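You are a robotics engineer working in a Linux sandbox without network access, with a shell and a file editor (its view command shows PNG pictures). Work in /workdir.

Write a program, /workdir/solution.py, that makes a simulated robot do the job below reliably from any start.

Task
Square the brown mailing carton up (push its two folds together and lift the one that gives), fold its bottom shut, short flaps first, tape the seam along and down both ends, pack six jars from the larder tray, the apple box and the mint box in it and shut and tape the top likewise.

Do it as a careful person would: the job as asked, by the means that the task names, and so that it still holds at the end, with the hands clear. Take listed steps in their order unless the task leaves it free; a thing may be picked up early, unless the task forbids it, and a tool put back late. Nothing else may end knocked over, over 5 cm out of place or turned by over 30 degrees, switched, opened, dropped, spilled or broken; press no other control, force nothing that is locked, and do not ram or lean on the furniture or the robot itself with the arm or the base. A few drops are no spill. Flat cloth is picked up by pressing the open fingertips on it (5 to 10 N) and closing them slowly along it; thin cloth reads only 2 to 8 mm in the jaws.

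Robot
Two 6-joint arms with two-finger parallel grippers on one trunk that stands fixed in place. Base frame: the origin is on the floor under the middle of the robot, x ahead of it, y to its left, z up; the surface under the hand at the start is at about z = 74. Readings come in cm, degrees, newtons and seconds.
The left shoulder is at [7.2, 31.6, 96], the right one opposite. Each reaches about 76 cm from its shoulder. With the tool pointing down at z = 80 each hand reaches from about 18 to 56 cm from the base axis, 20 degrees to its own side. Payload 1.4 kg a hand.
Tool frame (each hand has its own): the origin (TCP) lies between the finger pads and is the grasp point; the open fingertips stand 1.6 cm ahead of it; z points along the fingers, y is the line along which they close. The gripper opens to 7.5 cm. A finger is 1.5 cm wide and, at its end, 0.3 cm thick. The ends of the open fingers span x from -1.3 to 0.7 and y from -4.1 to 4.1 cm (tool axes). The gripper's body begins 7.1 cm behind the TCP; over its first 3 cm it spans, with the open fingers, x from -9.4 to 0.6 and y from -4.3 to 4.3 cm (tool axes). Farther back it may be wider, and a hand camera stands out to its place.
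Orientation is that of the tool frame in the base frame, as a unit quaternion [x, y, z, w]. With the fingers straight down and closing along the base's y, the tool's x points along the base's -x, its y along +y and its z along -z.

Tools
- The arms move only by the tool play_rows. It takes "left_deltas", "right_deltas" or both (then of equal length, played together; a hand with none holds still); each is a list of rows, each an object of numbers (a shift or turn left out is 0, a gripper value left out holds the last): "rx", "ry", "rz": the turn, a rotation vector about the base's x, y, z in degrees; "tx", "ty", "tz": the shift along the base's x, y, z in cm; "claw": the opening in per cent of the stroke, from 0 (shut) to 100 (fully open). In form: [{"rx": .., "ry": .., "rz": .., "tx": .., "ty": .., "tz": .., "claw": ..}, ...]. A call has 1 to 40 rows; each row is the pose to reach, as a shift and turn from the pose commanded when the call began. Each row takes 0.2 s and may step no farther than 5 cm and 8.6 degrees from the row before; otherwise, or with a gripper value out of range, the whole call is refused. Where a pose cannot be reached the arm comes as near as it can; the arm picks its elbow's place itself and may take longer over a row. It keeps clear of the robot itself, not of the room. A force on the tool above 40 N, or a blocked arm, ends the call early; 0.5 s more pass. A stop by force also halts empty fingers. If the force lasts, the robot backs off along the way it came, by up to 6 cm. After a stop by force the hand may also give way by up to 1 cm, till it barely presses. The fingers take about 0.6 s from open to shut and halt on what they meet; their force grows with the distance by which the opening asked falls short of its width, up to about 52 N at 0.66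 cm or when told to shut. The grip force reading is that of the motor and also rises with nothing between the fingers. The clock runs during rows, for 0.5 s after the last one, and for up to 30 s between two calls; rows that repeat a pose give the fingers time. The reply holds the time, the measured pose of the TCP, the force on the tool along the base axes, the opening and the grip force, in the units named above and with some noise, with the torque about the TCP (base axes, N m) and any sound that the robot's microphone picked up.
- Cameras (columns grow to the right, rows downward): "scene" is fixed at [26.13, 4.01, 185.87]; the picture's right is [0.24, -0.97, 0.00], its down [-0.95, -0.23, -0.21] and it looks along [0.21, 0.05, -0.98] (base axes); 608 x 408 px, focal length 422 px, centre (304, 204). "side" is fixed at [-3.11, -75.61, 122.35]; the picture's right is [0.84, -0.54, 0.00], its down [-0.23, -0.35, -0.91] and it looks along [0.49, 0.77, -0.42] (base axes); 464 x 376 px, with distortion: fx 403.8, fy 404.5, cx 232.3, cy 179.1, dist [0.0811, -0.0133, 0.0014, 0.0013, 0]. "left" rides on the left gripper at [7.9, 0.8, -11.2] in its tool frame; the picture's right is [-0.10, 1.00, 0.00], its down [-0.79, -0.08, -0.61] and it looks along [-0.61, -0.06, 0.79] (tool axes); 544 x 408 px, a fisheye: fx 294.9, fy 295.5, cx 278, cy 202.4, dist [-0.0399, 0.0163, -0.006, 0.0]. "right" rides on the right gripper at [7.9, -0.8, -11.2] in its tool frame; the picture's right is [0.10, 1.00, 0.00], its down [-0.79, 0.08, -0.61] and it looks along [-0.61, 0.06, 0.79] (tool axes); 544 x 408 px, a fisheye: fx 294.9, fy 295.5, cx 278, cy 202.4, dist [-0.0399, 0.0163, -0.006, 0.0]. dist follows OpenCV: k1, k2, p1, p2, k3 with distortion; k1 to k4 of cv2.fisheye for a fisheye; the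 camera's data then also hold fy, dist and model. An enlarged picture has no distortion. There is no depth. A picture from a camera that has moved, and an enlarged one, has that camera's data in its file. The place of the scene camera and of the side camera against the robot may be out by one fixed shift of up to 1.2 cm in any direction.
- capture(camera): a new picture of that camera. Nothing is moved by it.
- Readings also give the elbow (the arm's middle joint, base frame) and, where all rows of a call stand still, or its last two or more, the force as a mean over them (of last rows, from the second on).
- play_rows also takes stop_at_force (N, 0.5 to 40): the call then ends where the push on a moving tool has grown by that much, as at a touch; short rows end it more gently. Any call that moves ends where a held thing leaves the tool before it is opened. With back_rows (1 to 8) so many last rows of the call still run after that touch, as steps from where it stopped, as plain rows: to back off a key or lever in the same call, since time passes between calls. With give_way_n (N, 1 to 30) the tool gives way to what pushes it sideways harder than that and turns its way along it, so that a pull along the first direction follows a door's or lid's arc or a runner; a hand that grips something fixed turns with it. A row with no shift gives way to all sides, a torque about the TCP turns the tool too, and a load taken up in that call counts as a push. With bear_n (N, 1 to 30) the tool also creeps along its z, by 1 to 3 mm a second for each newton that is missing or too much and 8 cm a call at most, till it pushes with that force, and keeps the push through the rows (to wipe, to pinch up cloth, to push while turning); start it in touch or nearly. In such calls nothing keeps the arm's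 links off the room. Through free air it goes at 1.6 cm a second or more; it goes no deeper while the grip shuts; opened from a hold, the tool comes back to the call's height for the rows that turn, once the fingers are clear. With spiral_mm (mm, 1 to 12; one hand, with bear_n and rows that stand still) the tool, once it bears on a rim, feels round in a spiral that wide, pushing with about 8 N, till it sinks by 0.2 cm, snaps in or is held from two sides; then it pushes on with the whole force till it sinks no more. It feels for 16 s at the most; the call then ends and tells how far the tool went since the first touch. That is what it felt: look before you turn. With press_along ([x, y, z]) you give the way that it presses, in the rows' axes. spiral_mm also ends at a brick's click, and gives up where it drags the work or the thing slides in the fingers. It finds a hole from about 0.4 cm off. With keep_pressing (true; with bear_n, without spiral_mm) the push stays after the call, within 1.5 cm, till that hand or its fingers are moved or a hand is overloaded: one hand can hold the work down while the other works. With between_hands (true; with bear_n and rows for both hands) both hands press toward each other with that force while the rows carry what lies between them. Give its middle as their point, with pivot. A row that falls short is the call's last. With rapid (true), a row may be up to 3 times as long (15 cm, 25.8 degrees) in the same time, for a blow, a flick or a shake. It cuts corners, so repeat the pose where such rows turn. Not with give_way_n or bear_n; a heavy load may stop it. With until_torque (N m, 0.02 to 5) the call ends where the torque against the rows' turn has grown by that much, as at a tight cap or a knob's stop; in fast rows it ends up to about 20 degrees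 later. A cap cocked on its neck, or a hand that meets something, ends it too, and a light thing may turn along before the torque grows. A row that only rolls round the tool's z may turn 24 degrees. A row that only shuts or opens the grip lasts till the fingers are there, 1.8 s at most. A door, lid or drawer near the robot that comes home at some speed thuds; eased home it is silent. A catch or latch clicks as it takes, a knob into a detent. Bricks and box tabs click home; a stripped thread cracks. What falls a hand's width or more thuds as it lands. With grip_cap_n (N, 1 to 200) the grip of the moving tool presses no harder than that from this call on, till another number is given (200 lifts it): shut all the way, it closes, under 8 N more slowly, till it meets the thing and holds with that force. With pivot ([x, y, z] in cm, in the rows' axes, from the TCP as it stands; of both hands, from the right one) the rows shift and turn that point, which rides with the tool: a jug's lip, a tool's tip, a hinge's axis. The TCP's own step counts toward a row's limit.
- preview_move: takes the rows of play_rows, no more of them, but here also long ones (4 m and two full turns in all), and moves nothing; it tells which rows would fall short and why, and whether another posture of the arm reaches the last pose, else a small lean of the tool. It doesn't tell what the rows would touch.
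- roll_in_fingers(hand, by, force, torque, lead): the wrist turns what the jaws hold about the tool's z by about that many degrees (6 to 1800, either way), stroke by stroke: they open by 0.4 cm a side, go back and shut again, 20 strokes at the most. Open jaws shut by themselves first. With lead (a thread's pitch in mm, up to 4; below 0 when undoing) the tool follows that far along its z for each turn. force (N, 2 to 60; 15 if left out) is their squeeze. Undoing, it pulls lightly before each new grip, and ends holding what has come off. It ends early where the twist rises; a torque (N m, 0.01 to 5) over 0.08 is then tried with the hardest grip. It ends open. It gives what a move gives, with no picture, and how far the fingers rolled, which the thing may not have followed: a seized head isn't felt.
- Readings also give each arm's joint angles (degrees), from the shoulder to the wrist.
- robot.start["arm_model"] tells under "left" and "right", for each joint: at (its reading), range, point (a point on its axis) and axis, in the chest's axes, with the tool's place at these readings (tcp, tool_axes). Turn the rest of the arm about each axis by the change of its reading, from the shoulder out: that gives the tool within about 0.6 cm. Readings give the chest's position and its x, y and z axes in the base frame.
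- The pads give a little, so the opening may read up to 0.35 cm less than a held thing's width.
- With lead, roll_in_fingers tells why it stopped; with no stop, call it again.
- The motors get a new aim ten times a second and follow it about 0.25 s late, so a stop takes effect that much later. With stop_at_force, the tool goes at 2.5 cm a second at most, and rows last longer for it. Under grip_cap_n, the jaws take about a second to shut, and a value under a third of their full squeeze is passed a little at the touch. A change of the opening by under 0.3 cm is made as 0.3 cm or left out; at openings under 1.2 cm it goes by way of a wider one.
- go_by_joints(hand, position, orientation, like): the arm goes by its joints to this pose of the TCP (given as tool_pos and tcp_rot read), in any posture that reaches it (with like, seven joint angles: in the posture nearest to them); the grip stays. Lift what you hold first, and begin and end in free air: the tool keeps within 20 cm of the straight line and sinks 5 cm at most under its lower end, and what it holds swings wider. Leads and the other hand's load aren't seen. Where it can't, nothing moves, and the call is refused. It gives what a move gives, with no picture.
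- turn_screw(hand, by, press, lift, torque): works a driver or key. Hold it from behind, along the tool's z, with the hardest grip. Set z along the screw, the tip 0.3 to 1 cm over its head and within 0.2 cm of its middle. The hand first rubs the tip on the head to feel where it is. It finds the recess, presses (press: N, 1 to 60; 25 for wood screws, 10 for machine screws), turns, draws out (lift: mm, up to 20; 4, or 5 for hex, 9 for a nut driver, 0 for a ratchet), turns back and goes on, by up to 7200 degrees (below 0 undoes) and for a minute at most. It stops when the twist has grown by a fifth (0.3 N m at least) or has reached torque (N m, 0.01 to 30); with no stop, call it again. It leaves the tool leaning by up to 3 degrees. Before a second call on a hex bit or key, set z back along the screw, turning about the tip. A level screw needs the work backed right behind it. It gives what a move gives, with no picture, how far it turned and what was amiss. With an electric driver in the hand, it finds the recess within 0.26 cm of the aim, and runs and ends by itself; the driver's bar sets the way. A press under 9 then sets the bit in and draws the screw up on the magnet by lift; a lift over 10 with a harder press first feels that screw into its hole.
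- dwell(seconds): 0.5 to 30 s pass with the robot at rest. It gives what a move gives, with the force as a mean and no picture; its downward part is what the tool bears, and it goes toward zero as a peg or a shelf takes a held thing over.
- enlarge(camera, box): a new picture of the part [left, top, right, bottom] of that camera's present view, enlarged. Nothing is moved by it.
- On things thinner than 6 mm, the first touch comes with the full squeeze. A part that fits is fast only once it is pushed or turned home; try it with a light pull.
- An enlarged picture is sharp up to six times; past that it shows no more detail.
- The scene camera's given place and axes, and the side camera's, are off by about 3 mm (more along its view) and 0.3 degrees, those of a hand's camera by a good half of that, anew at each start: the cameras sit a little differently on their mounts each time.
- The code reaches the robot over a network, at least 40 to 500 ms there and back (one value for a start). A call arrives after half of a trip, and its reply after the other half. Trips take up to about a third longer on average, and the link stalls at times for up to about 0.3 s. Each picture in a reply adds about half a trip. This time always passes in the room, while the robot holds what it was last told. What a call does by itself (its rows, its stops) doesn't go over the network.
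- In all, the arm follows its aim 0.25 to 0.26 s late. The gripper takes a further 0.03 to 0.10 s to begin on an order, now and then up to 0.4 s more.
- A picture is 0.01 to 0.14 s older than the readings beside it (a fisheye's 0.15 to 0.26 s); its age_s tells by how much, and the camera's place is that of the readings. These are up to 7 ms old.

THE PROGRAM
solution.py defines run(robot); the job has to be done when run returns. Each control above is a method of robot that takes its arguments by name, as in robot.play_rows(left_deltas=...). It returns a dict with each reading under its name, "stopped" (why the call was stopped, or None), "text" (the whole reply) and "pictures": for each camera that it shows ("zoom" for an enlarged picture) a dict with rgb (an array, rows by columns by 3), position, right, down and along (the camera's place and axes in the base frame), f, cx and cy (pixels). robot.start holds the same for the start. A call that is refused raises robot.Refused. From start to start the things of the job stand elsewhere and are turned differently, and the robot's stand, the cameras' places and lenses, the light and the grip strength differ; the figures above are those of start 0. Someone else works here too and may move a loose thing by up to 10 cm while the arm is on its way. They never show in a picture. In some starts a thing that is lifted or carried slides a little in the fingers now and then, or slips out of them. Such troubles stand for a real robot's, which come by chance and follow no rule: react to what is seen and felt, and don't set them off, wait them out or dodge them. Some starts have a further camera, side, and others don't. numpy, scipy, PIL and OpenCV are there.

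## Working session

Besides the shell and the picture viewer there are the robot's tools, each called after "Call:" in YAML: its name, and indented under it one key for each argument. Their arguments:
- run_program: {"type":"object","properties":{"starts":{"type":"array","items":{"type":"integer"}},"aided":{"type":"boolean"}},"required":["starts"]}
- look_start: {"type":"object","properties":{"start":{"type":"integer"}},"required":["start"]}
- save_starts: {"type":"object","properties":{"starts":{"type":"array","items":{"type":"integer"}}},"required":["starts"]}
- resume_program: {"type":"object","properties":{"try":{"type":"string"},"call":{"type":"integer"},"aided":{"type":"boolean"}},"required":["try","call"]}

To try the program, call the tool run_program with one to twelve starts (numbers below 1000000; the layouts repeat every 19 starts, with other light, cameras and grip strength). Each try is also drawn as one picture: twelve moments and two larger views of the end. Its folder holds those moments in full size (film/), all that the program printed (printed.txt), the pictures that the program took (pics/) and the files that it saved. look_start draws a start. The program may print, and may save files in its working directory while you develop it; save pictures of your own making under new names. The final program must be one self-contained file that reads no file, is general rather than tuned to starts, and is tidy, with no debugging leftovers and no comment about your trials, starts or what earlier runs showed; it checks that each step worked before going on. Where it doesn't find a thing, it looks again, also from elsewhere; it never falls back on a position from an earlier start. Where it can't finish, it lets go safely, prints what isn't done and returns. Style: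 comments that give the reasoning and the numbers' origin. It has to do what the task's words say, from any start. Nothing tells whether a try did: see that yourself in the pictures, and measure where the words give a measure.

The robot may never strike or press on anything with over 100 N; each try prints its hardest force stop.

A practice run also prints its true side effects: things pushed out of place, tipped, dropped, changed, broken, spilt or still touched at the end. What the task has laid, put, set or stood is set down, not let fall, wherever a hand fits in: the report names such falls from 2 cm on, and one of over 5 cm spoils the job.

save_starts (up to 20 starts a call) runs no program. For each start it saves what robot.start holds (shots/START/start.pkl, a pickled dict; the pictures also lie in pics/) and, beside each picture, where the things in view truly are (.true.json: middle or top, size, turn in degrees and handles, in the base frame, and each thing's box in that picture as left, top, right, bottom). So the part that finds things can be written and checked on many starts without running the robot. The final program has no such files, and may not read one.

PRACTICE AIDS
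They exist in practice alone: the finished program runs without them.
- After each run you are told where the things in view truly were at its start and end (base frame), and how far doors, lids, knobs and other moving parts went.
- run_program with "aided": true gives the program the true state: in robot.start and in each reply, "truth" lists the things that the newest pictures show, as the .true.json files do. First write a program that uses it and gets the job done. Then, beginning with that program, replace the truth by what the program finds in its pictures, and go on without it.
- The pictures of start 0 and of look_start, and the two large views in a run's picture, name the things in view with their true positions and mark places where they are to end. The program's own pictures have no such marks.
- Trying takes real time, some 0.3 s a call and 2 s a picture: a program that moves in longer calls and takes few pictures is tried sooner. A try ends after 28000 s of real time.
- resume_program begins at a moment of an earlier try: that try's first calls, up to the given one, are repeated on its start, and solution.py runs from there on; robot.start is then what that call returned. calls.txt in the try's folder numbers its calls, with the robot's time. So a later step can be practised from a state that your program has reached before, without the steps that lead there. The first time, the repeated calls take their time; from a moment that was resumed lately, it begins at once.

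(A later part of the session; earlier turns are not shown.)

```bash
cd /workdir && cat runs/086_start229/log.txt | cut -c1-220 | tail -90; ls runs/086_start229 | tr '\n' ' ' | cut -c1-2500
```

```text
RESUME (np.float64(0.04), -84, '084_start229', 5)
RESUME (np.float64(0.04), -84, '084_start229', 5)
===== 6 tape the bottom call 151 t 0
[153] 298s fits tape gun [(0.81, [38.2, -49.9, 76.9])]
[153] 298s search tape gun  fisheye moved [0.1 0.4] up [0. 0. 1.] 
[159] 310s C S at (42.5 -7.9 134) moved [-0.1  0.7  0. ] 0 s 29/0.20 A [90, 90, 90, 90] sk 0 
[160] 310s hub [ 0.16 -0.08 -0.1 ] 0.45
  [161] play_rows STOPPED: stopped in row 7 (right hand): the held thing left the tool; the commanded pose is now the
[161] 314s MISHAP a thing slipped out of the right hand
[168] 328s C S at (42.4 -7.8 134) moved [0.1 0.  0. ] -0 s 34/0.19 A [90, 90, 55, 55] sk 0 
[177] 335s askew 97 [ 66.9 -38.8  79.3] [ 0.35 -0.94  0.  ]
[177] 335s fits tape gun [(96.54, [68.2, -40.5, 79.6])]
[177] 335s search tape gun F scene moved [ 14.  -19.5] up [ 0.4 -0.9  0. ] 
[184] 335s fits apple box [(0.85, [49.1, -54.6, 77.6]), (0.33, [50.3, -55.4, 75.7]), (0.64, [49.2, -54.0, 76.8])]
[184] 335s search apple box F scene moved [-0. -0.] up [0. 0. 1.] 
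[191] 335s fits mint box [(0.75, [64.6, -55.7, 77.6]), (0.33, [66.4, -56.5, 75.7]), (0.45, [65.0, -55.2, 76.8])]
[191] 335s search mint box F scene moved [-0. -0.] up [0. 0. 1.] 
[191] 335s right gun [ 66.89 -38.82  79.34] [ 0.35 -0.94  0.  ] False
[191] 335s drag right [ 66.89 -38.82  84.69] [0. 6. 0.] [ 0.43 -0.25 -0.87] 3.04
[211] 366s askew 90 [ 66.7 -38.4  79.3] [ 0.35 -0.94  0.  ]
[211] 366s fits tape gun [(89.61, [67.6, -40.4, 79.6])]
[211] 366s search tape gun F scene moved [-0.9 -6.1] up [ 0.4 -0.9  0. ] 
[211] 366s right gun [ 66.71 -38.42  79.34] [ 0.35 -0.94  0.  ] False
[211] 366s drag right [ 66.71 -38.42  84.69] [2.59 9.66 0.  ] [ 0.5  -0.   -0.87] 3.43
[233] 395s askew 111 [ 65.6 -34.9  79.3] [ 0.35 -0.94  0.  ]
[233] 395s fits tape gun [(111.06, [66.0, -37.0, 79.6])]
[233] 395s search tape gun F scene moved [-4.6 -6.4] up [ 0.4 -0.9  0. ] 
[233] 395s right gun [ 65.65 -34.9   79.34] [ 0.35 -0.94  0.  ] True
[233] 395s shift tape gun 1 True 1.26 ('right', array([ 39.7, -35.8,  78.3]), array([ 0.1, -0.4,  0.9]))
  [240] play_rows STOPPED: stopped in row 22 (right hand): the held thing left the tool; the commanded pose is now th
[240] 421s MISHAP a thing slipped out of the right hand
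[247] 432s C S at (42.4 -7.8 134) moved [ 0. -0.  0.] -0 s 36/0.19 A [90, 90, 55, 55] sk 0 
[256] 437s askew 47 [ 38.  -37.2  77.1] [0.03 0.   1.  ]
[256] 437s fits tape gun [(0.8, [36.9, -39.1, 76.9])]
[256] 437s search tape gun F scene moved [-2.4 -0.6] up [0. 0. 1.] 
[263] 437s fits apple box [(0.46, [42.8, -55.5, 77.6]), (0.89, [43.5, -55.0, 75.7]), (0.6, [43.4, -53.9, 76.8])]
[263] 437s search apple box F scene moved [-5.6 -0.4] up [0. 1. 0.] 
[270] 437s fits mint box [(0.44, [68.4, -55.4, 77.6]), (0.83, [68.7, -56.6, 75.7]), (0.34, [69.8, -57.5, 76.8]), (0.32, [67.0, -55.2, 76.8])]
[270] 437s search mint box F scene moved [ 4.1 -0.8] up [0. 1. 0.] 
[270] 437s right gun [ 37.92 -37.23  76.9 ] [0. 0. 1.] True
[272] 453s C S at (42.4 -7.8 134) moved [-0. -0.  0.] -0 s 34/0.19 A [90, 90, 55, 55] sk 0 
[274] 459s level second -0.74 -0.01
[276] 463s fits tape gun [(0.8, [37.1, -39.3, 76.9])]
[276] 463s search tape gun  fisheye moved [ 0.2 -0.1] up [0. 0. 1.] 
  [281] play_rows STOPPED: stopped in row 31 (right hand): the held thing left the tool; the commanded pose is now th
  [281] | heard: thud
[281] 479s MISHAP a thing slipped out of the right hand
[288] 492s C S at (42.4 -7.7 134) moved [ 0. -0.  0.] -0 s 35/0.19 A [90, 90, 55, 55] sk 0 
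[297] 499s askew 95 [ 55.1 -36.5  76.7] [ 0.01  0.05 -1.  ]
[297] 499s fits tape gun [(95.04, [55.8, -38.5, 76.6])]
[297] 499s search tape gun F scene moved [ 1.9 -6.4] up [ 0.   0.1 -1. ] 
[304] 499s fits apple box [(0.46, [42.8, -55.5, 77.6]), (0.89, [43.5, -55.0, 75.7]), (0.6, [43.5, -55.7, 76.8])]
[304] 499s search apple box F scene moved [ 0. -0.] up [0. 1. 0.] 
[311] 499s fits mint box [(0.43, [68.4, -55.4, 77.6]), (0.83, [68.7, -56.6, 75.7]), (0.34, [69.8, -57.5, 76.8]), (0.32, [67.0, -55.2, 76.8])]
[311] 499s search mint box F scene moved [ 0. -0.] up [0. 1. 0.] 
[311] 499s right gun [ 55.05 -36.5   76.7 ] [ 0.01  0.05 -1.  ] True
[311] 499s shift tape gun 1 False -inf None
[311] 499s MISHAP the tape gun is out of reach
[314] 517s C S at (42.4 -7.7 134) moved [-0. -0.  0.] -0 s 35/0.19 A [90, 90, 55, 55] sk 0 
[314] 517s right gun [ 55.05 -36.5   76.7 ] [ 0.01  0.05 -1.  ] True
[314] 517s shift tape gun 1 False -inf None
[314] 517s MISHAP the tape gun is out of reach
FAILED 6 tape the bottom the tape gun is out of reach
[316] T : 
[317] 517s C S at (42.4 -7.7 134) moved [0. 0. 0.] 0 s 35/0.19 A [90, 90, 55, 55] sk 0 
[317] 517s right gun [ 55.05 -36.5   76.7 ] [ 0.01  0.05 -1.  ] True
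[317] 517s shift tape gun 1 False -inf None
[317] 517s MISHAP the tape gun is out of reach
[317] 517s shift tape gun 1 False -inf None
[317] 517s MISHAP the tape gun is out of reach
[318] 517s C S at (42.4 -7.7 134) moved [-0.  0.  0.] 0 s 35/0.19 A [90, 90, 55, 55] sk 0 
[318] 517s right gun [ 55.05 -36.5   76.7 ] [ 0.01  0.05 -1.  ] True
[318] 517s shift tape gun 1 False -inf None
[318] 517s MISHAP the tape gun is out of reach
calls.txt film film.png find153.pkl find153.png find177.pkl find177.png find184.pkl find184.png find191.pkl find191.png find211.pkl find211.png find233.pkl find233.png find256.pkl find256.png find263.pkl find263.png find270.pkl find270.png find276.pkl find276.png find297.pkl find297.png find304.pkl find304.png find311.pkl find311.png held160.pkl held160.png log.txt pics printed.txt s00__scene.png s01__side.png see159.pkl see159.png see168.pkl see168.png see247.pkl see247.png see272.pkl see272.png see288.pkl see288.png see314.pkl see314.png see317.pkl see317.png see318.pkl see318.png solution.py states.pkl 
```

```bash
cd /workdir && sed -n 1,200p src/e_world.py
```

```text
# ------------------------------------------------------- things and their holds

HOVER = 7.0       # the height over a grip from which a thing is looked at, and to which it is lifted
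UPRIGHT, ON_SIDE, ON_FACE, UPSIDE_DOWN = np.eye(3), rot(EY, 90), rot(EX, 90), rot(EX, 180)


def claw_for(gap):
    return 100 * min(gap, STROKE) / STROKE


def backed_off(hold, distance):
    """A hold left straight upward; but along the fingers where one of them lies under what they grip."""
    return hold.shifted(distance * (EZ if abs(hold.R[2, 1]) < 0.25 else -hold.R[:, 2]))


def top_grip(yaw, lean):
    """The pads on the upper 1.8 cm of a jar or box; the hand leans toward its camera."""
    return tip_at(vec(0, 0, -0.7), down(yaw, -lean), vec(-0.3, 0, 0.5))


class Thing:
    """A loose thing. Its kind has a shape (balls), a weight (N) that acts at its middle, and its rests, the proper one first.

    home is where it was first taken from; a fallen one has yet to be found, in whatever rest.
    slack is how far it can slide down between the fingers and still be held.
    """
    squeeze, slack = 200, 1.75

    def __init__(self, name, pose=None):
        self.name, self.pose, self.home, self.fallen = name, pose, None, False

    @property
    def centre(self):
        return self.pose(self.middle)

    @property
    def rest(self):
        return max(self.rests, key=lambda r: r.pose.R[2] @ self.pose.R[2])

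    def shape(self, pose=None):
        return placed(pose or self.pose, self.balls)

    def distance(self, balls):
        return Balls(self.shape()).distance(balls)

    def grips(self):
        """By its top while it stands; else across its middle, at a slant that lets the hand stand it up."""
        if self.rest is self.rests[0]:
            return [top_grip(yaw, -lean) for lean in range(0, 71, 10) for yaw in self.yaws]
        return [tip_at(self.middle, down(yaw, s * lean), vec(-0.3, 0, 0.7))
                for lean in (40, 55, 30, 70, 90, 110, 125, 145, 170, 10) for s in (1, -1) for yaw in self.yaws]


class Jar(Thing):
    weight, middle, tall, yaws = 1.5, vec(0, 0, -JAR_HEIGHT / 2), JAR_HEIGHT, range(0, 360, 30)
    balls = np.vstack([ring(vec(0, 0, z), JAR_RADIUS - 0.8, 8, 0.8) for z in (-0.8, -5.8)] + [chain((0, 0, -2.5), (0, 0, -4.1), JAR_RADIUS)])
    whole = [(0.7, ("gold", "red", "label"), JAR_SOLIDS), (0.3, ("gold",), LID_SOLIDS)]
    rests = [Rest(UPRIGHT, middle, JAR_HEIGHT / 2, [(1, ("gold",), LID_SOLIDS)], (0, 0, 0), 2.1, 0, 0.4),
             Rest(ON_SIDE, middle, JAR_RADIUS, whole, middle, 2.1, 360, 0.3),
             Rest(UPSIDE_DOWN, middle, JAR_HEIGHT / 2, whole, middle, 2.1, 0, 0.3)]

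    def jaws(self, grip):
        """Its width between the fingers in this grip."""
        return 2 * JAR_RADIUS


class Box(Thing):
    weight, middle, tall, yaws = 0.5, vec(0, 0, -BOX[2] / 2), BOX[2], range(0, 360, 90)
    balls = np.column_stack([brick(BOX * (-0.5, -0.5, -1) + 0.7, BOX * (0.5, 0.5, 0) - 0.7), np.full(27, 0.85)])
    squeeze = 12      # light card is spoilt by a hard grip

    def __init__(self, name, colour):
        Thing.__init__(self, name)
        whole = [(1, (colour, "label"), BOX_SOLIDS)]
        # The label sits nearer to the top, which tells the ends of a lying box apart.
        self.rests = [Rest(UPRIGHT, self.middle, BOX[2] / 2, whole, (0, 0, 0), 1.5, 180, 0.28),
                      Rest(ON_FACE, self.middle, BOX[1] / 2, whole + [(-0.1, (colour,), LABEL_SOLIDS)], self.middle, 1.5, 360, 0.3),
                      Rest(ON_SIDE, self.middle, BOX[0] / 2, whole, self.middle, 1.5, 180, 0.3)]

    def jaws(self, grip):
        return BOX[0] if abs(grip.R[0, 1]) > 0.7 else BOX[1]


class Gun(Thing):
    weight, middle, slack = 3.7, vec(4, 1.5, 0), 4.3
    balls = np.vstack([ring(HUB + z * EZ, 4.0, 14, 1.35) for z in (-1.5, 1.3)] + [
        chain((-12, 0, 0), (0, 0, 0), 1.3), chain(ROLLER - 1.7 * EZ, ROLLER + 1.7 * EZ, ROLLER_RADIUS),
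        chain((15.5, 0, -2), (15.5, 0, 2), 0.9), chain((16, -3, -2.2), (1, -2, -2.2), 0.7),
        chain((15.5, 0, -2.2), (9, 2, -2.2), 0.7), chain((-1, -0.8, -2.2), (-1, 3, -2.2), 0.7)])
    rests = [Rest(UPRIGHT, middle, GUN_Z, [(1, ("red",), GUN_SOLIDS)], HUB + 2.5 * EZ, 3.3, 360, 0.42),
             Askew(ON_ROLL[0])]

    @property
    def rest(self):
        return self.rests[int(self.pose.R[2, 2] < LYING_FLAT)]

    def jaws(self, grip):
        return 5.2 if grip.p[0] > 0 else 2.2

    def grips(self):
        """A fallen gun is taken across its roll and plate, or by its handle from any side."""
        if self.rest is self.rests[0]:
            return HANDLE_GRIPS
        grips = [Pose(HUB + 3.7 * level(np.clip(way, -150, -60)) - 0.2 * EZ, tool_axes(-level(way), level(way + camera)))
                 for way in sorted(range(-180, 30, 15), key=lambda w: abs(w + 90)) for camera in (90, -90)]
        grips += [Pose((x, 0, 0), rot(EX, face + roll) @ down(yaw, lean)) @ Pose(0.5 * EZ)
                  for roll in (0, 20, -20) for x in (-3.6, -6) for face in (0, 90, 180, 270)
                  for yaw, lean in ((0, 25), (0, 45), (0, 10), (180, 0), (180, 25), (180, -25))]
        return [g for g in grips if (self.pose @ g).R[2, 2] < -0.3 and all(
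            self.distance(placed(backed_off(self.pose @ g, back), hand_shape(min(self.jaws(g) + 3, STROKE)))) > gap
            for back, gap in ((0, 0.5), (3, 0.5), (HOVER, 2)))]


# Only with the camera over the roll can the arm reach all the poses of taping; where the gun lies at first,
# it can only be reached with the camera toward the handle's end.
TAPE_GRIP = Pose((-1.6, 0, -0.7), down(180))
HANDLE_GRIPS = [Pose((-3.4, 0, z), rot(EX, roll) @ down(0, lean)) for roll in (0, 20, -20) for z in (-0.7, 0.2)
                for lean in (25, 12, 38, 50)] + [TAPE_GRIP] + [Pose((-3.4, 0, -0.7), down(180, lean)) for lean in (15, 30)]


def tilted(gun, angle):
    """The gun that lies flat at this pose, raised over the rim of its roll and the end of its handle."""
    rim = HUB + ROLL_RADIUS * level(110.6) - GUN_Z * EZ
    return gun @ Pose(-0.5 * EZ * (angle > 0)).turned(level(20.6), -angle, rim)


# The carton's frame lies under its middle, z toward the flaps that are worked on, x toward the left arm.
# The flaps are named by the way they face; FIRST and SECOND are the long ones in the order of folding.
NEAR, FAR, FIRST, SECOND = range(4)
FACING = (EX, -EX, -EY, EY)
HALF_LONG, HALF_WIDE, HINGE_TO_EDGE = (LONG + CARD) / 2, (WIDE + CARD) / 2, 7.6
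# Height of the long flaps' hinges with the carton on its open flaps, and on its shut bottom; the short ones' lie 0.4 lower.
ON_FLAPS, ON_BOTTOM, FLOOR = 17.2, 9.8, 0.75


def flap_frame(flap, height, angle):
    """At the middle of a flap's hinge: x out of its outer face, z toward its free edge. Upright is 0 degrees, shut 90."""
    out, short = FACING[flap], flap in (NEAR, FAR)
    along = np.cross(EZ, out)
    hinge = out * (HALF_LONG if short else HALF_WIDE) + (height - 0.4 * short) * EZ
    return Pose(hinge, np.column_stack([out, along, EZ])).turned(along, -angle)


def on_flap(flap, height, angle, radius, shift=0.0):
    return flap_frame(flap, height, angle)(CARD / 2, 0, radius) + shift


class Carton:
    """The opened carton; skew is the angle by which its walls are out of square."""

    def __init__(self, pose, height, angles=(0, 0, 0, 0), skew=0.0, taped=False):
        self.pose, self.height, self.angles, self.skew, self.taped = pose, height, list(angles), skew, taped

    @property
    def lying(self):
        return self.pose.R[2, 2] < 0.5

    @property
    def middle(self):
        return self.pose(0, 0, self.height - DEEP / 2)

    def changed(self, pose=None, skew=None, flap=None, angle=None):
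        angles = [angle if k == flap else a for k, a in enumerate(self.angles)]
        return Carton(pose or self.pose, self.height, angles, self.skew if skew is None else skew, self.taped)

    def released(self):
        """With neither hand nor tape on them, flaps spring back to some 55 degrees; a long one keeps the short ones down."""
        angles = [a if k < FIRST and self.angles[FIRST] > 30 else min(a, 55) for k, a in enumerate(self.angles)]
        return Carton(self.pose, self.height, angles, self.skew)

    def panels(self):
        """The four walls and the four flaps, each as its frame (see flap_frame), half width and length."""
        sin, cos = level(self.skew)[1::-1]
        along, across = WIDE / 2 * sin, WIDE / 2 * (1 - cos)
        sheared = [Pose(across * EY).turned(EZ, self.skew, LONG / 2 * FACING[k] + across * EY) for k in (NEAR, FAR)]
        sheared += [Pose((along, 2 * across, 0)), Pose((-along, 0, 0))]
        walls = [(k, 180, ((WIDE, LONG)[k >= FIRST] + CARD * cos) / 2, self.height - 0.4 * (k < FIRST)) for k in range(4)]
        flaps = [(k, a, (7.2, LONG / 2)[k >= FIRST], HINGE_TO_EDGE) for k, a in enumerate(self.angles)]
        return [(self.pose @ sheared[k] @ flap_frame(k, self.height, a), half, length) for k, a, half, length in walls + flaps]

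    def distance(self, balls):
        return min(Block(frame @ Pose((0, 0, length / 2)), (CARD, 2 * half, length)).distance(balls) for frame, half, length in self.panels())


# Squaring, in the flat carton's frame. The lower long wall stays on the bench; the short wall to its right swings up.
LEFT_STOP, RIGHT_LIFT = vec(-0.3, -0.3, 1.6), vec(-0.3, -STROKE / 2, 1.6)
SWING_Y = FLAT_LONG / 2 - LONG
FLAT = 2        # degrees at which the short walls of the flat carton stand
# Seen from above, the upper wall hides the others unless they are some 15 degrees out of square.
LYING_SKEWS = (0, *range(-88, -15, 2))


def drag(side):
    """Shut fingertips on top of the flat carton; leaning, they reach further."""
    return tip_at(vec(-2, 11 * hand_sign(side), 1.0), down(0, 20, -30 * hand_sign(side)))


def left_stop(apart=0.0, rise=0.0):
```

```bash
cd /workdir && cat ar.py; python3 ar.py 086_start229 191 226 right 2>&1 | cut -c1-200; cat gf.py | head -40; cat selfc.py | head -30
```

```text
# ar.py RUN lo hi side [thing]: arm states per call with the truth of a thing
exec(open('off.py').read())
import sys
run,lo,hi,side=sys.argv[1],int(sys.argv[2]),int(sys.argv[3]),sys.argv[4]; name=sys.argv[5] if len(sys.argv)>5 else 'red tape gun'
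with open('runs/%s/states.pkl'%run,'rb') as f:
    while True:
        try: n,arms,T=pickle.load(f)
        except EOFError: break
        if lo<=n<=hi:
            a=_live(arms)[side]; t=[x for x in T if x['name']==name]
            print(n,'at',a.at.p.round(1),'err',(a.at.p-a.aim.p).round(1),'z',a.at.R[:,2].round(2),'x',a.at.R[:,0].round(1),'F',a.force.round(0),'gap %.1f'%a.gap,[(x['centre'],round(x['yaw']),x.get('tilt')) for x in t[:1]])
191 at [ 14.2 -56.3  98.3] err [ 0.2 -0.3  0.3] z [ 0.   -0.01 -1.  ] x [-0.5  0.9 -0. ] F [ 0. -0.  0.] gap 0.0 []
192 at [ 14.2 -56.2  98.3] err [ 0.2 -0.2  0.3] z [ 0. -0. -1.] x [-0.5  0.9 -0. ] F [0. 1. 0.] gap 0.0 []
193 at [ 66.4 -38.1  90.4] err [0.3 0.  0.4] z [ 0.44 -0.25 -0.86] x [-0.2  0.9 -0.4] F [-2.  0. -1.] gap 0.0 []
194 at [ 66.1 -38.   87.9] err [-0.1  0.2 -0.1] z [ 0.43 -0.25 -0.87] x [-0.2  0.9 -0.3] F [-3.  1. -1.] gap 0.0 []
195 at [ 66.2 -38.1  86.8] err [0.  0.  0.2] z [ 0.43 -0.25 -0.87] x [-0.2  0.9 -0.4] F [ 3. -1.  0.] gap 0.0 []
196 at [ 66.3 -38.   86.6] err [0.1 0.1 0.3] z [ 0.43 -0.25 -0.87] x [-0.2  0.9 -0.4] F [ 6. -1. -0.] gap 0.0 []
197 at [ 66.2 -38.1  86.4] err [0.  0.  0.4] z [ 0.43 -0.25 -0.87] x [-0.2  0.9 -0.4] F [ 2. -1.  4.] gap 0.0 []
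198 at [ 66.3 -38.   86.4] err [0.2 0.1 0.8] z [ 0.43 -0.25 -0.87] x [-0.2  0.9 -0.4] F [1. 0. 6.] gap 0.0 []
199 at [ 66.4 -37.9  86.4] err [0.3 0.2 1. ] z [ 0.44 -0.24 -0.86] x [-0.2  0.9 -0.4] F [1. 0. 8.] gap 0.0 []
200 at [ 66.1 -37.9  86.2] err [-0.1  0.2 -0.2] z [ 0.43 -0.24 -0.87] x [-0.2  0.9 -0.3] F [-2.  0.  5.] gap 0.0 []
201 at [ 64.1 -29.3  84.9] err [-2.   2.8 -1.5] z [ 0.36 -0.13 -0.92] x [-0.3  0.9 -0.2] F [ 6. -0.  0.] gap 0.0 []
202 at [ 66.1 -32.2  91.7] err [-0.  -0.   0.3] z [ 0.43 -0.25 -0.86] x [-0.2  0.9 -0.4] F [-6. -0. -2.] gap 0.0 []
203 at [ 66.2 -32.1  91.8] err [0.1 0.  0.4] z [ 0.44 -0.25 -0.86] x [-0.2  0.9 -0.4] F [ 1. -0.  0.] gap 0.0 []
204 at [ 14.  -56.1  97.9] err [-0.  -0.1 -0.1] z [-0.01 -0.   -1.  ] x [-0.5  0.9  0. ] F [ 1. -2.  0.] gap 0.0 []
205 at [ 14.  -56.1  97.9] err [-0.  -0.1 -0.1] z [-0.01 -0.   -1.  ] x [-0.5  0.9  0. ] F [ 1. -2.  0.] gap 0.0 []
206 at [ 14.  -56.1  97.9] err [-0.  -0.1 -0.1] z [-0.01 -0.   -1.  ] x [-0.5  0.9  0. ] F [ 1. -2.  0.] gap 0.0 []
207 at [ 14.  -56.1  97.9] err [-0.  -0.1 -0.1] z [-0.01 -0.   -1.  ] x [-0.5  0.9  0. ] F [ 1. -2.  0.] gap 0.0 []
208 at [ 14.  -56.1  97.9] err [-0.  -0.1 -0.1] z [-0.01 -0.   -1.  ] x [-0.5  0.9  0. ] F [ 1. -2.  0.] gap 0.0 []
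209 at [ 14.  -56.1  97.9] err [-0.  -0.1 -0.1] z [-0.01 -0.   -1.  ] x [-0.5  0.9  0. ] F [ 1. -2.  0.] gap 0.0 []
210 at [ 14.  -56.1  97.9] err [-0.  -0.1 -0.1] z [-0.01 -0.   -1.  ] x [-0.5  0.9  0. ] F [ 1. -2.  0.] gap 0.0 []
211 at [ 14.  -56.1  97.9] err [-0.  -0.1 -0.1] z [-0.01 -0.   -1.  ] x [-0.5  0.9  0. ] F [ 1. -2.  0.] gap 0.0 []
212 at [ 14.  -56.1  97.9] err [-0.  -0.1 -0.1] z [-0.01 -0.   -1.  ] x [-0.5  0.9  0. ] F [ 1. -1.  1.] gap 0.0 []
213 at [ 66.  -38.   90.5] err [0.1 0.1 0.4] z [ 0.5  -0.   -0.87] x [ 0.  1. -0.] F [-1.  1.  1.] gap 0.0 []
214 at [ 66.1 -38.   88.5] err [0.2 0.1 0.4] z [ 0.5  -0.   -0.87] x [ 0.  1. -0.] F [ 0. -0.  1.] gap 0.0 []
215 at [ 66.1 -38.   87.1] err [0.2 0.1 0.4] z [ 0.5  -0.   -0.87] x [ 0.  1. -0.] F [2. 0. 0.] gap 0.0 []
216 at [ 66.  -38.1  86.8] err [0.1 0.  0.4] z [ 0.5  -0.   -0.87] x [ 0.  1. -0.] F [ 1.  0. -1.] gap 0.0 []
217 at [ 65.9 -38.1  86.4] err [-0.   0.   0.3] z [ 0.5  -0.   -0.87] x [ 0.  1. -0.] F [ 1. -0.  0.] gap 0.0 []
218 at [ 66.  -38.1  86.2] err [ 0.1 -0.   0.4] z [ 0.5  -0.   -0.87] x [ 0.  1. -0.] F [-0.  0. -0.] gap 0.0 []
219 at [ 66.3 -38.   86.3] err [0.4 0.1 0.8] z [ 0.51  0.01 -0.86] x [-0.  1.  0.] F [ 2. -1.  4.] gap 0.0 []
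220 at [ 66.3 -38.   86.2] err [0.4 0.1 1.1] z [ 0.52  0.01 -0.86] x [-0.  1.  0.] F [-1. -1.  4.] gap 0.0 []
221 at [ 66.5 -38.   86.3] err [0.6 0.1 1.4] z [ 0.52  0.01 -0.85] x [-0.  1.  0.] F [-2.  0.  7.] gap 0.0 []
222 at [ 65.9 -38.2  86.1] err [-0.  -0.1 -0.2] z [ 0.5  -0.01 -0.87] x [ 0.  1. -0.] F [-2.  0.  5.] gap 0.0 []
223 at [ 67.  -26.7  85.2] err [-1.5  1.8 -1.2] z [ 0.43  0.08 -0.9 ] x [-0.1  1.   0.1] F [ 1. -1.  0.] gap 0.0 []
224 at [ 68.4 -28.2  91.5] err [-0.1  0.3  0.2] z [ 0.5   0.   -0.87] x [-0.  1.  0.] F [-6.  0. -0.] gap 0.0 []
225 at [ 68.4 -28.2  91.3] err [-0.1  0.2  0. ] z [ 0.5   0.   -0.87] x [-0.  1.  0.] F [ 6. -1.  1.] gap 0.0 []
226 at [ 14.2 -55.9  98.1] err [0.2 0.1 0.1] z [-0. -0. -1.] x [-0.5  0.9 -0. ] F [ 0. -1. -1.] gap 0.0 []
# gf.py: fallen-gun searches offline, boxes unmasked
exec(open('/workdir/selfc.py').read().split("if __name__")[0])
import glob,re
from multiprocessing import Pool
Bench.note=lambda *a:0
def one(p):
    v,D=loadsee(p)
    if hasattr(v,'XS') or 'BenchMap' in str(D.get('cls','')): pass
    if D['half']>50:
        b=BenchMap.__new__(BenchMap); b.__dict__.update(v.__dict__); b.points=grid(Pose((0,0,TABLE)),b.XS,b.YS,b.RES); b.seen=v.rgb.max(-1)>0; v=b
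    B=Bench.__new__(Bench); B.things=D['things']; B.corner=D['corner']; g=B.things['tape gun']; o=[]
    for f in (False,True):
        for b in B.loose(Box): b.fallen=f
        r=_search(B,g,v,D['near'],D['half'],True)
        o.append('-' if r is None else '%s %s %.0f'%(r(vec(2.33,1.62,0)).round(1),r.R[2].round(1),heading(r.R[:,0])))
    return p[5:],D['half'],o,D['true'] and (np.round(D['true']['centre']+D['off'],1),D['true']['yaw'])
ps=[]
for f in sorted(glob.glob('runs/0[6-9]*/log.txt')):
    n=0
    for l in open(f):
        m=re.match(r'\[(\d+)\].* search tape gun F (\w+)',l)
        if m and n<(3 if '222' in f else 1) and os.path.exists(f[:-7]+'find%03d.pkl'%int(m[1])): ps.append(f[:-7]+'find%03d'%int(m[1])); n+=1
def safe(p):
    try: return one(p)
    except Exception as e: return p,repr(e)[:80]
with Pool(2) as P:
    for r in P.imap(safe,ps): print(*r)
exec(open('off.py').read())
import sys
def states(run):
    out={}
    with open('runs/%s/states.pkl'%run,'rb') as f:
        while True:
            try: n,arms,T=pickle.load(f)
            except EOFError: break
            out[n]=(arms,T)
    return out
def loadjob(run,k):
    class R: start={}
    return begin(R(),run,str(k))
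if __name__=='__main__':
  for run in ('077_start208','077_start214','077_start209'):
    job=loadjob(run,3); rig=job.rig
    slant,m=job.slant_for(job.carton,job.standing); print(run,'slant',slant,m)
    hold=flap_hold(job.carton.height,slant,18); goal=job.carton.pose@hold.shifted(-5*hold.R[:,2])
    def play(tracks,**o):
        for i,(p,c,f) in enumerate(tracks['left']):
            q=rig.left.joints_for(p,f); hand=placed(p,hand_shape(7.5))
            sh,el,pi,ce,_=arm_frames('left',q)
            up=Balls(chain(sh,el,3.6)).distance(hand); ft=Balls(chain((6,30,84),(6,30,96),4)).distance(hand)
            fo=Balls(chain(el,pi,3.5)).distance(hand[hand_shape(7.5)[:,0]>2])
            print(i+1,p.p.round(1),q.round(0),'upper %.1f foot %.1f fore %.1f stand %.1f'%(up,ft,fo,rig.obstacles['stand'].distance(arm_and_hand('left',p,100))), 'other %.1f'%Balls(rig.right.shape()).distance(arm_and_hand('left',p,100)))
    rig.play=play
    rig.travel('left',goal,100)
```

```bash
cd /workdir && cat src/b_robot.py
```

```text
# -------------------------------------------------------------------- motion

class ArmModel:
    """Where a tool truly is at given joint readings.

    Its 14 numbers: six joint offsets, the shift and the tilt of the arm's foot, and the shift of the camera on its mount.
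    """
    USUAL = np.r_[0, 0.4, np.zeros(8), -0.9, np.zeros(3)]
    SPREAD = np.r_[0.4, 0.4, 0.5, 2.5, 2.0, 2.5, 1.5, 1.5, 0.4, 0.3, 0.3, 0.18, 0.18, 0.18]
    SOFT = vec(0.19, 0.19, 0.22, 5.4, 5.6, 6.0)         # degrees that a motor lags its aim for each N m
    GIVE = vec(0.04, 0.025, 0.07, 0.34, 0.51, 0.5)      # degrees that a joint yields behind its motor for each N m
    WEIGHTS = (11.8, 9.8, 6.9, 8.8)                     # N: upper arm, forearm, wrist, hand

    def __init__(self, side, numbers=None):
        self.side = side
        self.numbers = self.USUAL.copy() if numbers is None else numbers
        foot, tilt = vec(6, 30 * hand_sign(side), 92), from_rotvec([*self.numbers[9:11], 0])
        self.foot = Pose(foot - tilt @ foot + self.numbers[6:9], tilt)
        self.mount = Pose(self.numbers[11:14])

    def torques(self, q, forces=()):
        """Joint torques (N m) of the arm's own weight, and of outside forces given as (point on the tool, force)."""
        shoulder, elbow, pitch, centre, tool = arm_frames(self.side, q)
        s = hand_sign(self.side)
        across = level(90 - s * q[0])
        origins = np.array([vec(6, 30 * s, 0), shoulder, elbow, pitch, centre, centre])
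        axes = np.array([-s * EZ, across, across, across, s * np.cross(unit(centre - pitch), across), -s * tool.R[:, 2]])

        def of(point, force):
            return np.sum(np.cross(point - origins, force) * axes, 1) / 100

        middles = [(shoulder + elbow) / 2, (elbow + pitch) / 2, (pitch + centre) / 2, centre + 7 * tool.R[:, 2]]
        own = sum(of(p, -w * EZ) * (np.arange(6) <= k + 1) for k, (p, w) in enumerate(zip(middles, self.WEIGHTS)))
        return own, sum((of(tool(p), f) for p, f in forces), np.zeros(6))

    def true_pose(self, q, read, lag=0.0):
        """The motors' lag behind their aim tells the outside torques, and so how far the joints yield to them."""
        bent = q + self.numbers[:6] + self.GIVE * (self.torques(q)[0] - lag / self.SOFT)
        return self.foot @ arm_frames(self.side, bent)[-1] @ arm_frames(self.side, q)[-1].inv() @ read

    def joints_for(self, pose, forces=()):
        """The motors' aim that brings the tool to a true pose against outside forces."""
        q = solve_arm(self.side, self.foot.inv() @ pose)[0]
        own, outside = self.torques(q, forces)
        return q - self.numbers[:6] - self.GIVE * (own + outside) - self.SOFT * outside


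class Arm:
    """One arm: aim and at are true poses, told and read are the same in the motors' terms.

    It bears a load (point on the tool, weight) and pushes with a force at its contact point.
    """

    def __init__(self, side, reply):
        self.side, self.model, self.told = side, ArmModel(side), None
        self.contact, self.push, self.adrift = TIP, np.zeros(3), False
        self.carry()
        self.take(reply)
        self.aim, self.claw = self.at, 100.0

    def carry(self, balls=np.zeros((0, 4)), point=np.zeros(3), weight=0.0, jaws=0.0):
        self.held, self.load, self.jaws = balls, (point, weight), jaws

    def lost_load(self):
        """Fingers that lose their load close further, or halt with no force."""
        return self.jaws > 0 and (self.gap < 0.8 * self.jaws - 0.1 or self.grip < 3)

    def shape(self, pose=None, claw=None):
        """The arm, the hand and what it holds as balls."""
        pose = pose or self.aim
        claw = 100 * self.gap / STROKE if self.jaws else self.claw if claw is None else claw
        return np.vstack([arm_and_hand(self.side, pose, claw), placed(pose, self.held)])

    def take(self, reply):
        s = self.side
        self.q = np.delete(np.array(reply[s + "_joint angles"], float), 2)
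        self.read = Pose(reply[s + "_tool_pos"], Rotation.from_quat(reply[s + "_tcp_rot"]).as_matrix())
        self.told = self.told or self.read
        self.lag = solve_arm(s, self.told)[0] - solve_arm(s, self.read)[0]
        self.at = self.model.true_pose(self.q, self.read, self.lag)
        self.force = np.array(reply[s + "_ft_force"], float)
        self.gap = float(reply[s + "_finger_gap"])
        self.grip = float(reply[s + "_finger_force"])

    def catch_up(self):
        """A stop leaves the motors' aim unknown by some millimetres; in free air they lag it only by the load."""
        self.lag = -self.model.SOFT * self.model.torques(self.q, [(self.load[0], -self.load[1] * EZ)])[1]
        self.told = arm_frames(self.side, solve_arm(self.side, self.read)[0] + self.lag)[-1]
        self.at, self.adrift = self.model.true_pose(self.q, self.read, self.lag), False

    def refit(self, model):
        """Takes up a new model; the arm stays where it is."""
        self.model = model
        self.aim = self.at = model.true_pose(self.q, self.read, self.lag)

    def joints_for(self, pose, push):
        return self.model.joints_for(pose, [(self.load[0], -self.load[1] * EZ), (self.contact, -push)])

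    def command(self, pose, push):
        return arm_frames(self.side, np.clip(self.joints_for(pose, push), LIMITS[:, 0] + 0.5, LIMITS[:, 1] - 0.5))[-1]

    def room(self, pose, push=np.zeros(3)):
        """Degrees to the nearest joint limit at this true pose."""
        q = self.joints_for(pose, push)
        return min(solve_arm(self.side, self.model.foot.inv() @ pose)[1], np.min(q - LIMITS[:, 0]), np.min(LIMITS[:, 1] - q))


class Rig:
    """The robot, driven by true poses in the scene camera's frame."""

    def __init__(self, robot):
        self.robot = robot
        self.arms = {s: Arm(s, robot.start) for s in SIDES}
        self.left, self.right = self.arms["left"], self.arms["right"]
        self.obstacles = {"bench": Block(Pose((50, 0, TABLE - 20)), (200, 300, 40)),
                          "stand": Block(Pose((0, 0, 80)), (32, 86, 8)),
                          "trunk": Block(Pose((-11, 0, 110)), (20, 32, 60))}    # as far as preview_move tells
        self.scene_drop, self.wood, self.heard = 0.0, {}, ""
        self.scene = View(robot.start["pictures"]["scene"])

    def call(self, name, **args):
        try:
            reply = getattr(self.robot, name)(**args)
        except self.robot.Refused as refusal:
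            for arm in self.arms.values():
                arm.told, arm.aim, arm.adrift = arm.read, arm.at, True
            raise Failed("a call was refused: %s" % refusal)
        if "left_tool_pos" in reply:
            # A row that falls short ends the call just as a stop does.
            reply["stopped"] = reply["stopped"] or "".join(re.findall(r"out of reach.*", reply["text"]))
            for arm in self.arms.values():
                if reply["stopped"]:
                    arm.told, arm.adrift = None, True
                arm.take(reply)
        self.heard += " ".join(re.findall(r"heard:(.*)", reply.get("text", "")))
        return reply

    def play(self, tracks, **options):
        """Plays equally long lists of (pose, claw, push), one a hand; tells whether they ended at a touch that was asked for.

        The rows go on after one that falls short, and after a flap that slid between the fingers was reported as lost.
        """
        sides = list(tracks)
        todo = list(zip(*tracks.values()))
        if any(self.arms[s].room(tracks[s][-1][0]) < -25 for s in sides):
            raise Failed("the work is out of reach")
        while todo:
            # Any stop takes the push off both hands, so the idle one is told its place again.
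            for side, arm in self.arms.items():
                if side not in sides and arm.push.any() and arm.told is arm.read:
                    sides, todo = sides + [side], [e + ((arm.aim, arm.claw, arm.push),) for e in todo]
            last, rows = [self.arms[s].told for s in sides], []
            for i, entries in enumerate(todo):
                told = [self.arms[s].command(pose, push) for s, (pose, _, push) in zip(sides, entries)]
                # Pushes and loads lengthen the motors' steps: split those that pass a row's limits.
                n = math.ceil(max(max(d / 4.9, a / 8.5, 0.01) for d, a in (p.gap(t) for p, t in zip(last, told))))
                if rows and len(rows) + n > 40:
                    break
                rows += [([p.toward(t, (k + 1) / n) for p, t in zip(last, told)], i) for k in range(n)]
                last = told
            args, done = dict(options), rows[-1][1]
            for k, side in enumerate(sides):
                arm = self.arms[side]
                deltas = [np.r_[t[k].p - arm.told.p, rotvec(t[k].R @ arm.told.R.T), todo[i][k][1]] for t, i in rows]
                args[side + "_deltas"] = [dict(zip(("tx", "ty", "tz", "rx", "ry", "rz", "claw"), map(float, d))) for d in deltas]
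                arm.told, (arm.aim, arm.claw, arm.push) = last[k], todo[done][k]
            stopped = self.call("play_rows", **args)["stopped"]
            lost = [side for side, arm in self.arms.items() if arm.lost_load()]
            if re.search("left the tool|out of reach", stopped) and not lost:
                row = re.search(r"row (\d+)", stopped)
                done = rows[min(int(row.group(1)), len(rows)) - 1][1] if row else 0
                todo = todo[done + 1:] or (todo[-1:] if len(todo) > 1 else [])
                if not todo and "out of reach" in stopped and any(change(self.arms[s].at, self.arms[s].aim) > 2.5 for s in sides):
                    for arm in self.arms.values():
                        arm.aim, arm.push = arm.at, np.zeros(3)
                    raise Failed("an arm cannot get to its work")
            elif stopped or lost:
                pressing = any(arm.push.any() for arm in self.arms.values())
                for arm in self.arms.values():
                    arm.aim, arm.push = arm.at, np.zeros(3)
                if lost:
                    self.arms[lost[0]].carry()
                    raise Failed("a thing slipped out of the %s hand" % lost[0])
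                if pressing or "stop_at_force" not in options:
                    raise Failed("an arm ran into something")
                return True
            else:
                todo = todo[done + 1:]
        return False

    def move(self, left=None, right=None, claw=None, push=None, step=3.0, turn=7.0, rows=1, hold=0, **options):
        """Straight moves through a pose or a list of poses; two hands pass their n-th poses together.

        claw and push are one value or one for each side; a push grows over the first leg.
        """
        goals = {s: g if isinstance(g, list) else [g] for s, g in zip(SIDES, (left, right)) if g is not None}
        legs = max(len(g) for g in goals.values())
        claws, pushes = ({s: v.get(s) if isinstance(v, dict) else v for s in goals} for v in (claw, push))
        tracks = {s: [] for s in goals}
        last = {s: self.arms[s].aim for s in goals}
        for k in range(legs):
            nxt = {s: g[min(k, len(g) - 1)] for s, g in goals.items()}
            gaps = [last[s].gap(nxt[s]) for s in goals]
            n = max(rows, math.ceil(max(max(d / step, a / turn) for d, a in gaps)))
            for s in goals:
                arm = self.arms[s]
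                c = arm.claw if claws[s] is None else claws[s]
                f = arm.push if pushes[s] is None else pushes[s] * np.ones(3)
                tracks[s] += [(last[s].toward(nxt[s], t), c, f + (arm.push - f) * (1 - t) * (k == 0))
                              for t in np.arange(1, n + 1) / n]
            last = nxt
        for track in tracks.values():
            track += track[-1:] * hold
        return self.play(tracks, **options)

    def clearance(self, side, pose, claw=None):
        """How far an arm at this pose would be from the nearest thing, the other arm included."""
        balls = self.arms[side].shape(pose, claw)
        other = Balls(self.arms["right" if side == "left" else "left"].shape())
        return min(own_room(side, pose), *(o.distance(balls) for o in [*self.obstacles.values(), other]))

    def travel(self, side, goal, claw=None, margin=2.5):
        """Brings a hand to a pose through free air, rising or drawing back at either end as far as is needed."""
        arm = self.arms[side]
        start, claw = arm.aim, arm.claw if claw is None else claw
        if start is goal and claw == arm.claw and not arm.adrift:
            return
        wide = max(claw, arm.claw)
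        ends = [(p, self.clearance(side, p, wide)) for p in (start, goal)]

        def ways_out(p):
            raised = [eased(side, p.shifted(h * EZ)) for h in (4, 9, 15, 22)]
            return [p] + [r for r in raised + [p.shifted(-d * p.R[:, 2]) for d in (5, 10)] if solve_arm(side, r)[1] > 2]

        @functools.lru_cache(None)
        def spare(a, b):
            # Near its ends a path cannot keep more distance than the ends themselves do.
            return min(self.clearance(side, p, wide) + 0.2 - min(margin, *(c + 0.2 * p.gap(e)[0] for e, c in ends))
                       for p in glide(side, a, b))

        high = eased(side, Pose((30, 38 * hand_sign(side), 104), down(0, 20)))
        routes = [[start, *[p for p in vias if p not in (None, start, goal)], goal]
                  for vias in itertools.product(ways_out(start), (None, high), ways_out(goal))]
        routes.sort(key=lambda r: sum(a.gap(b)[0] for a, b in zip(r, r[1:])))
        route = next((r for r in routes if all(spare(a, b) >= 0 for a, b in zip(r, r[1:]))), None)
        if route is None:
            route = max(routes, key=lambda r: min(spare(a, b) for a, b in zip(r, r[1:])))
            if min(spare(a, b) for a, b in zip(route, route[1:])) < 0.5 - margin:
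                raise Failed("the %s arm has no free way" % side)
        path = [p for a, b in zip(route, route[1:]) for p in glide(side, a, b)]
        self.play({side: [(p, claw, np.zeros(3)) for p in path + path[-1:]]})
        if arm.adrift:
            arm.catch_up()

    def feel(self, poses, way=-EZ, most=1.5):
        """Feels for a surface that the hands should meet at these poses; tells how much sooner each one met it."""
        found = {}
        for depth in np.arange(0.2, most, 0.3):
            self.move(**{s: p.shifted(depth * way) for s, p in poses.items() if s not in found}, step=0.5)
            for side, pose in poses.items():
                arm = self.arms[side]
                if side not in found and -arm.force @ way > 6:    # friction alone reads up to 4 N
                    found[side] = (pose(arm.contact) - arm.at(arm.contact)) @ way
            if len(found) == len(poses):
                break
        return found

    def _placed(self, camera, picture):
        view = View(picture)
        view.wood = self.wood.get(camera)
        if camera in SIDES:
            arm = self.arms[camera]
            view.pose = arm.at @ arm.model.mount @ arm.read.inv() @ view.pose
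        elif camera == "scene":
            view.pose = view.pose.shifted(-self.scene_drop * EZ)
        return view

    def look(self, camera="scene"):
        return self._placed(camera, self.call("capture", camera=camera)["pictures"][camera])

    def zoom(self, camera, box):
        reply = self.call("enlarge", camera=camera, box=[int(round(b)) for b in box])
        return self._placed(camera, reply["pictures"]["zoom"])

    def close_up(self, point, half):
        """An enlarged scene picture that shows at least half cm round the point."""
        size = vec(*self.scene.rgb.shape[1::-1])
        reach = half * self.scene.f[0] / ((point - self.scene.pose.p) @ self.scene.pose.R[:, 2])
        reach = size * min(reach / size[1], 0.5)
        middle = np.clip(self.scene.pixel(point), reach, size - reach)
        return self.zoom("scene", [*(middle - reach), *(middle + reach)])
```

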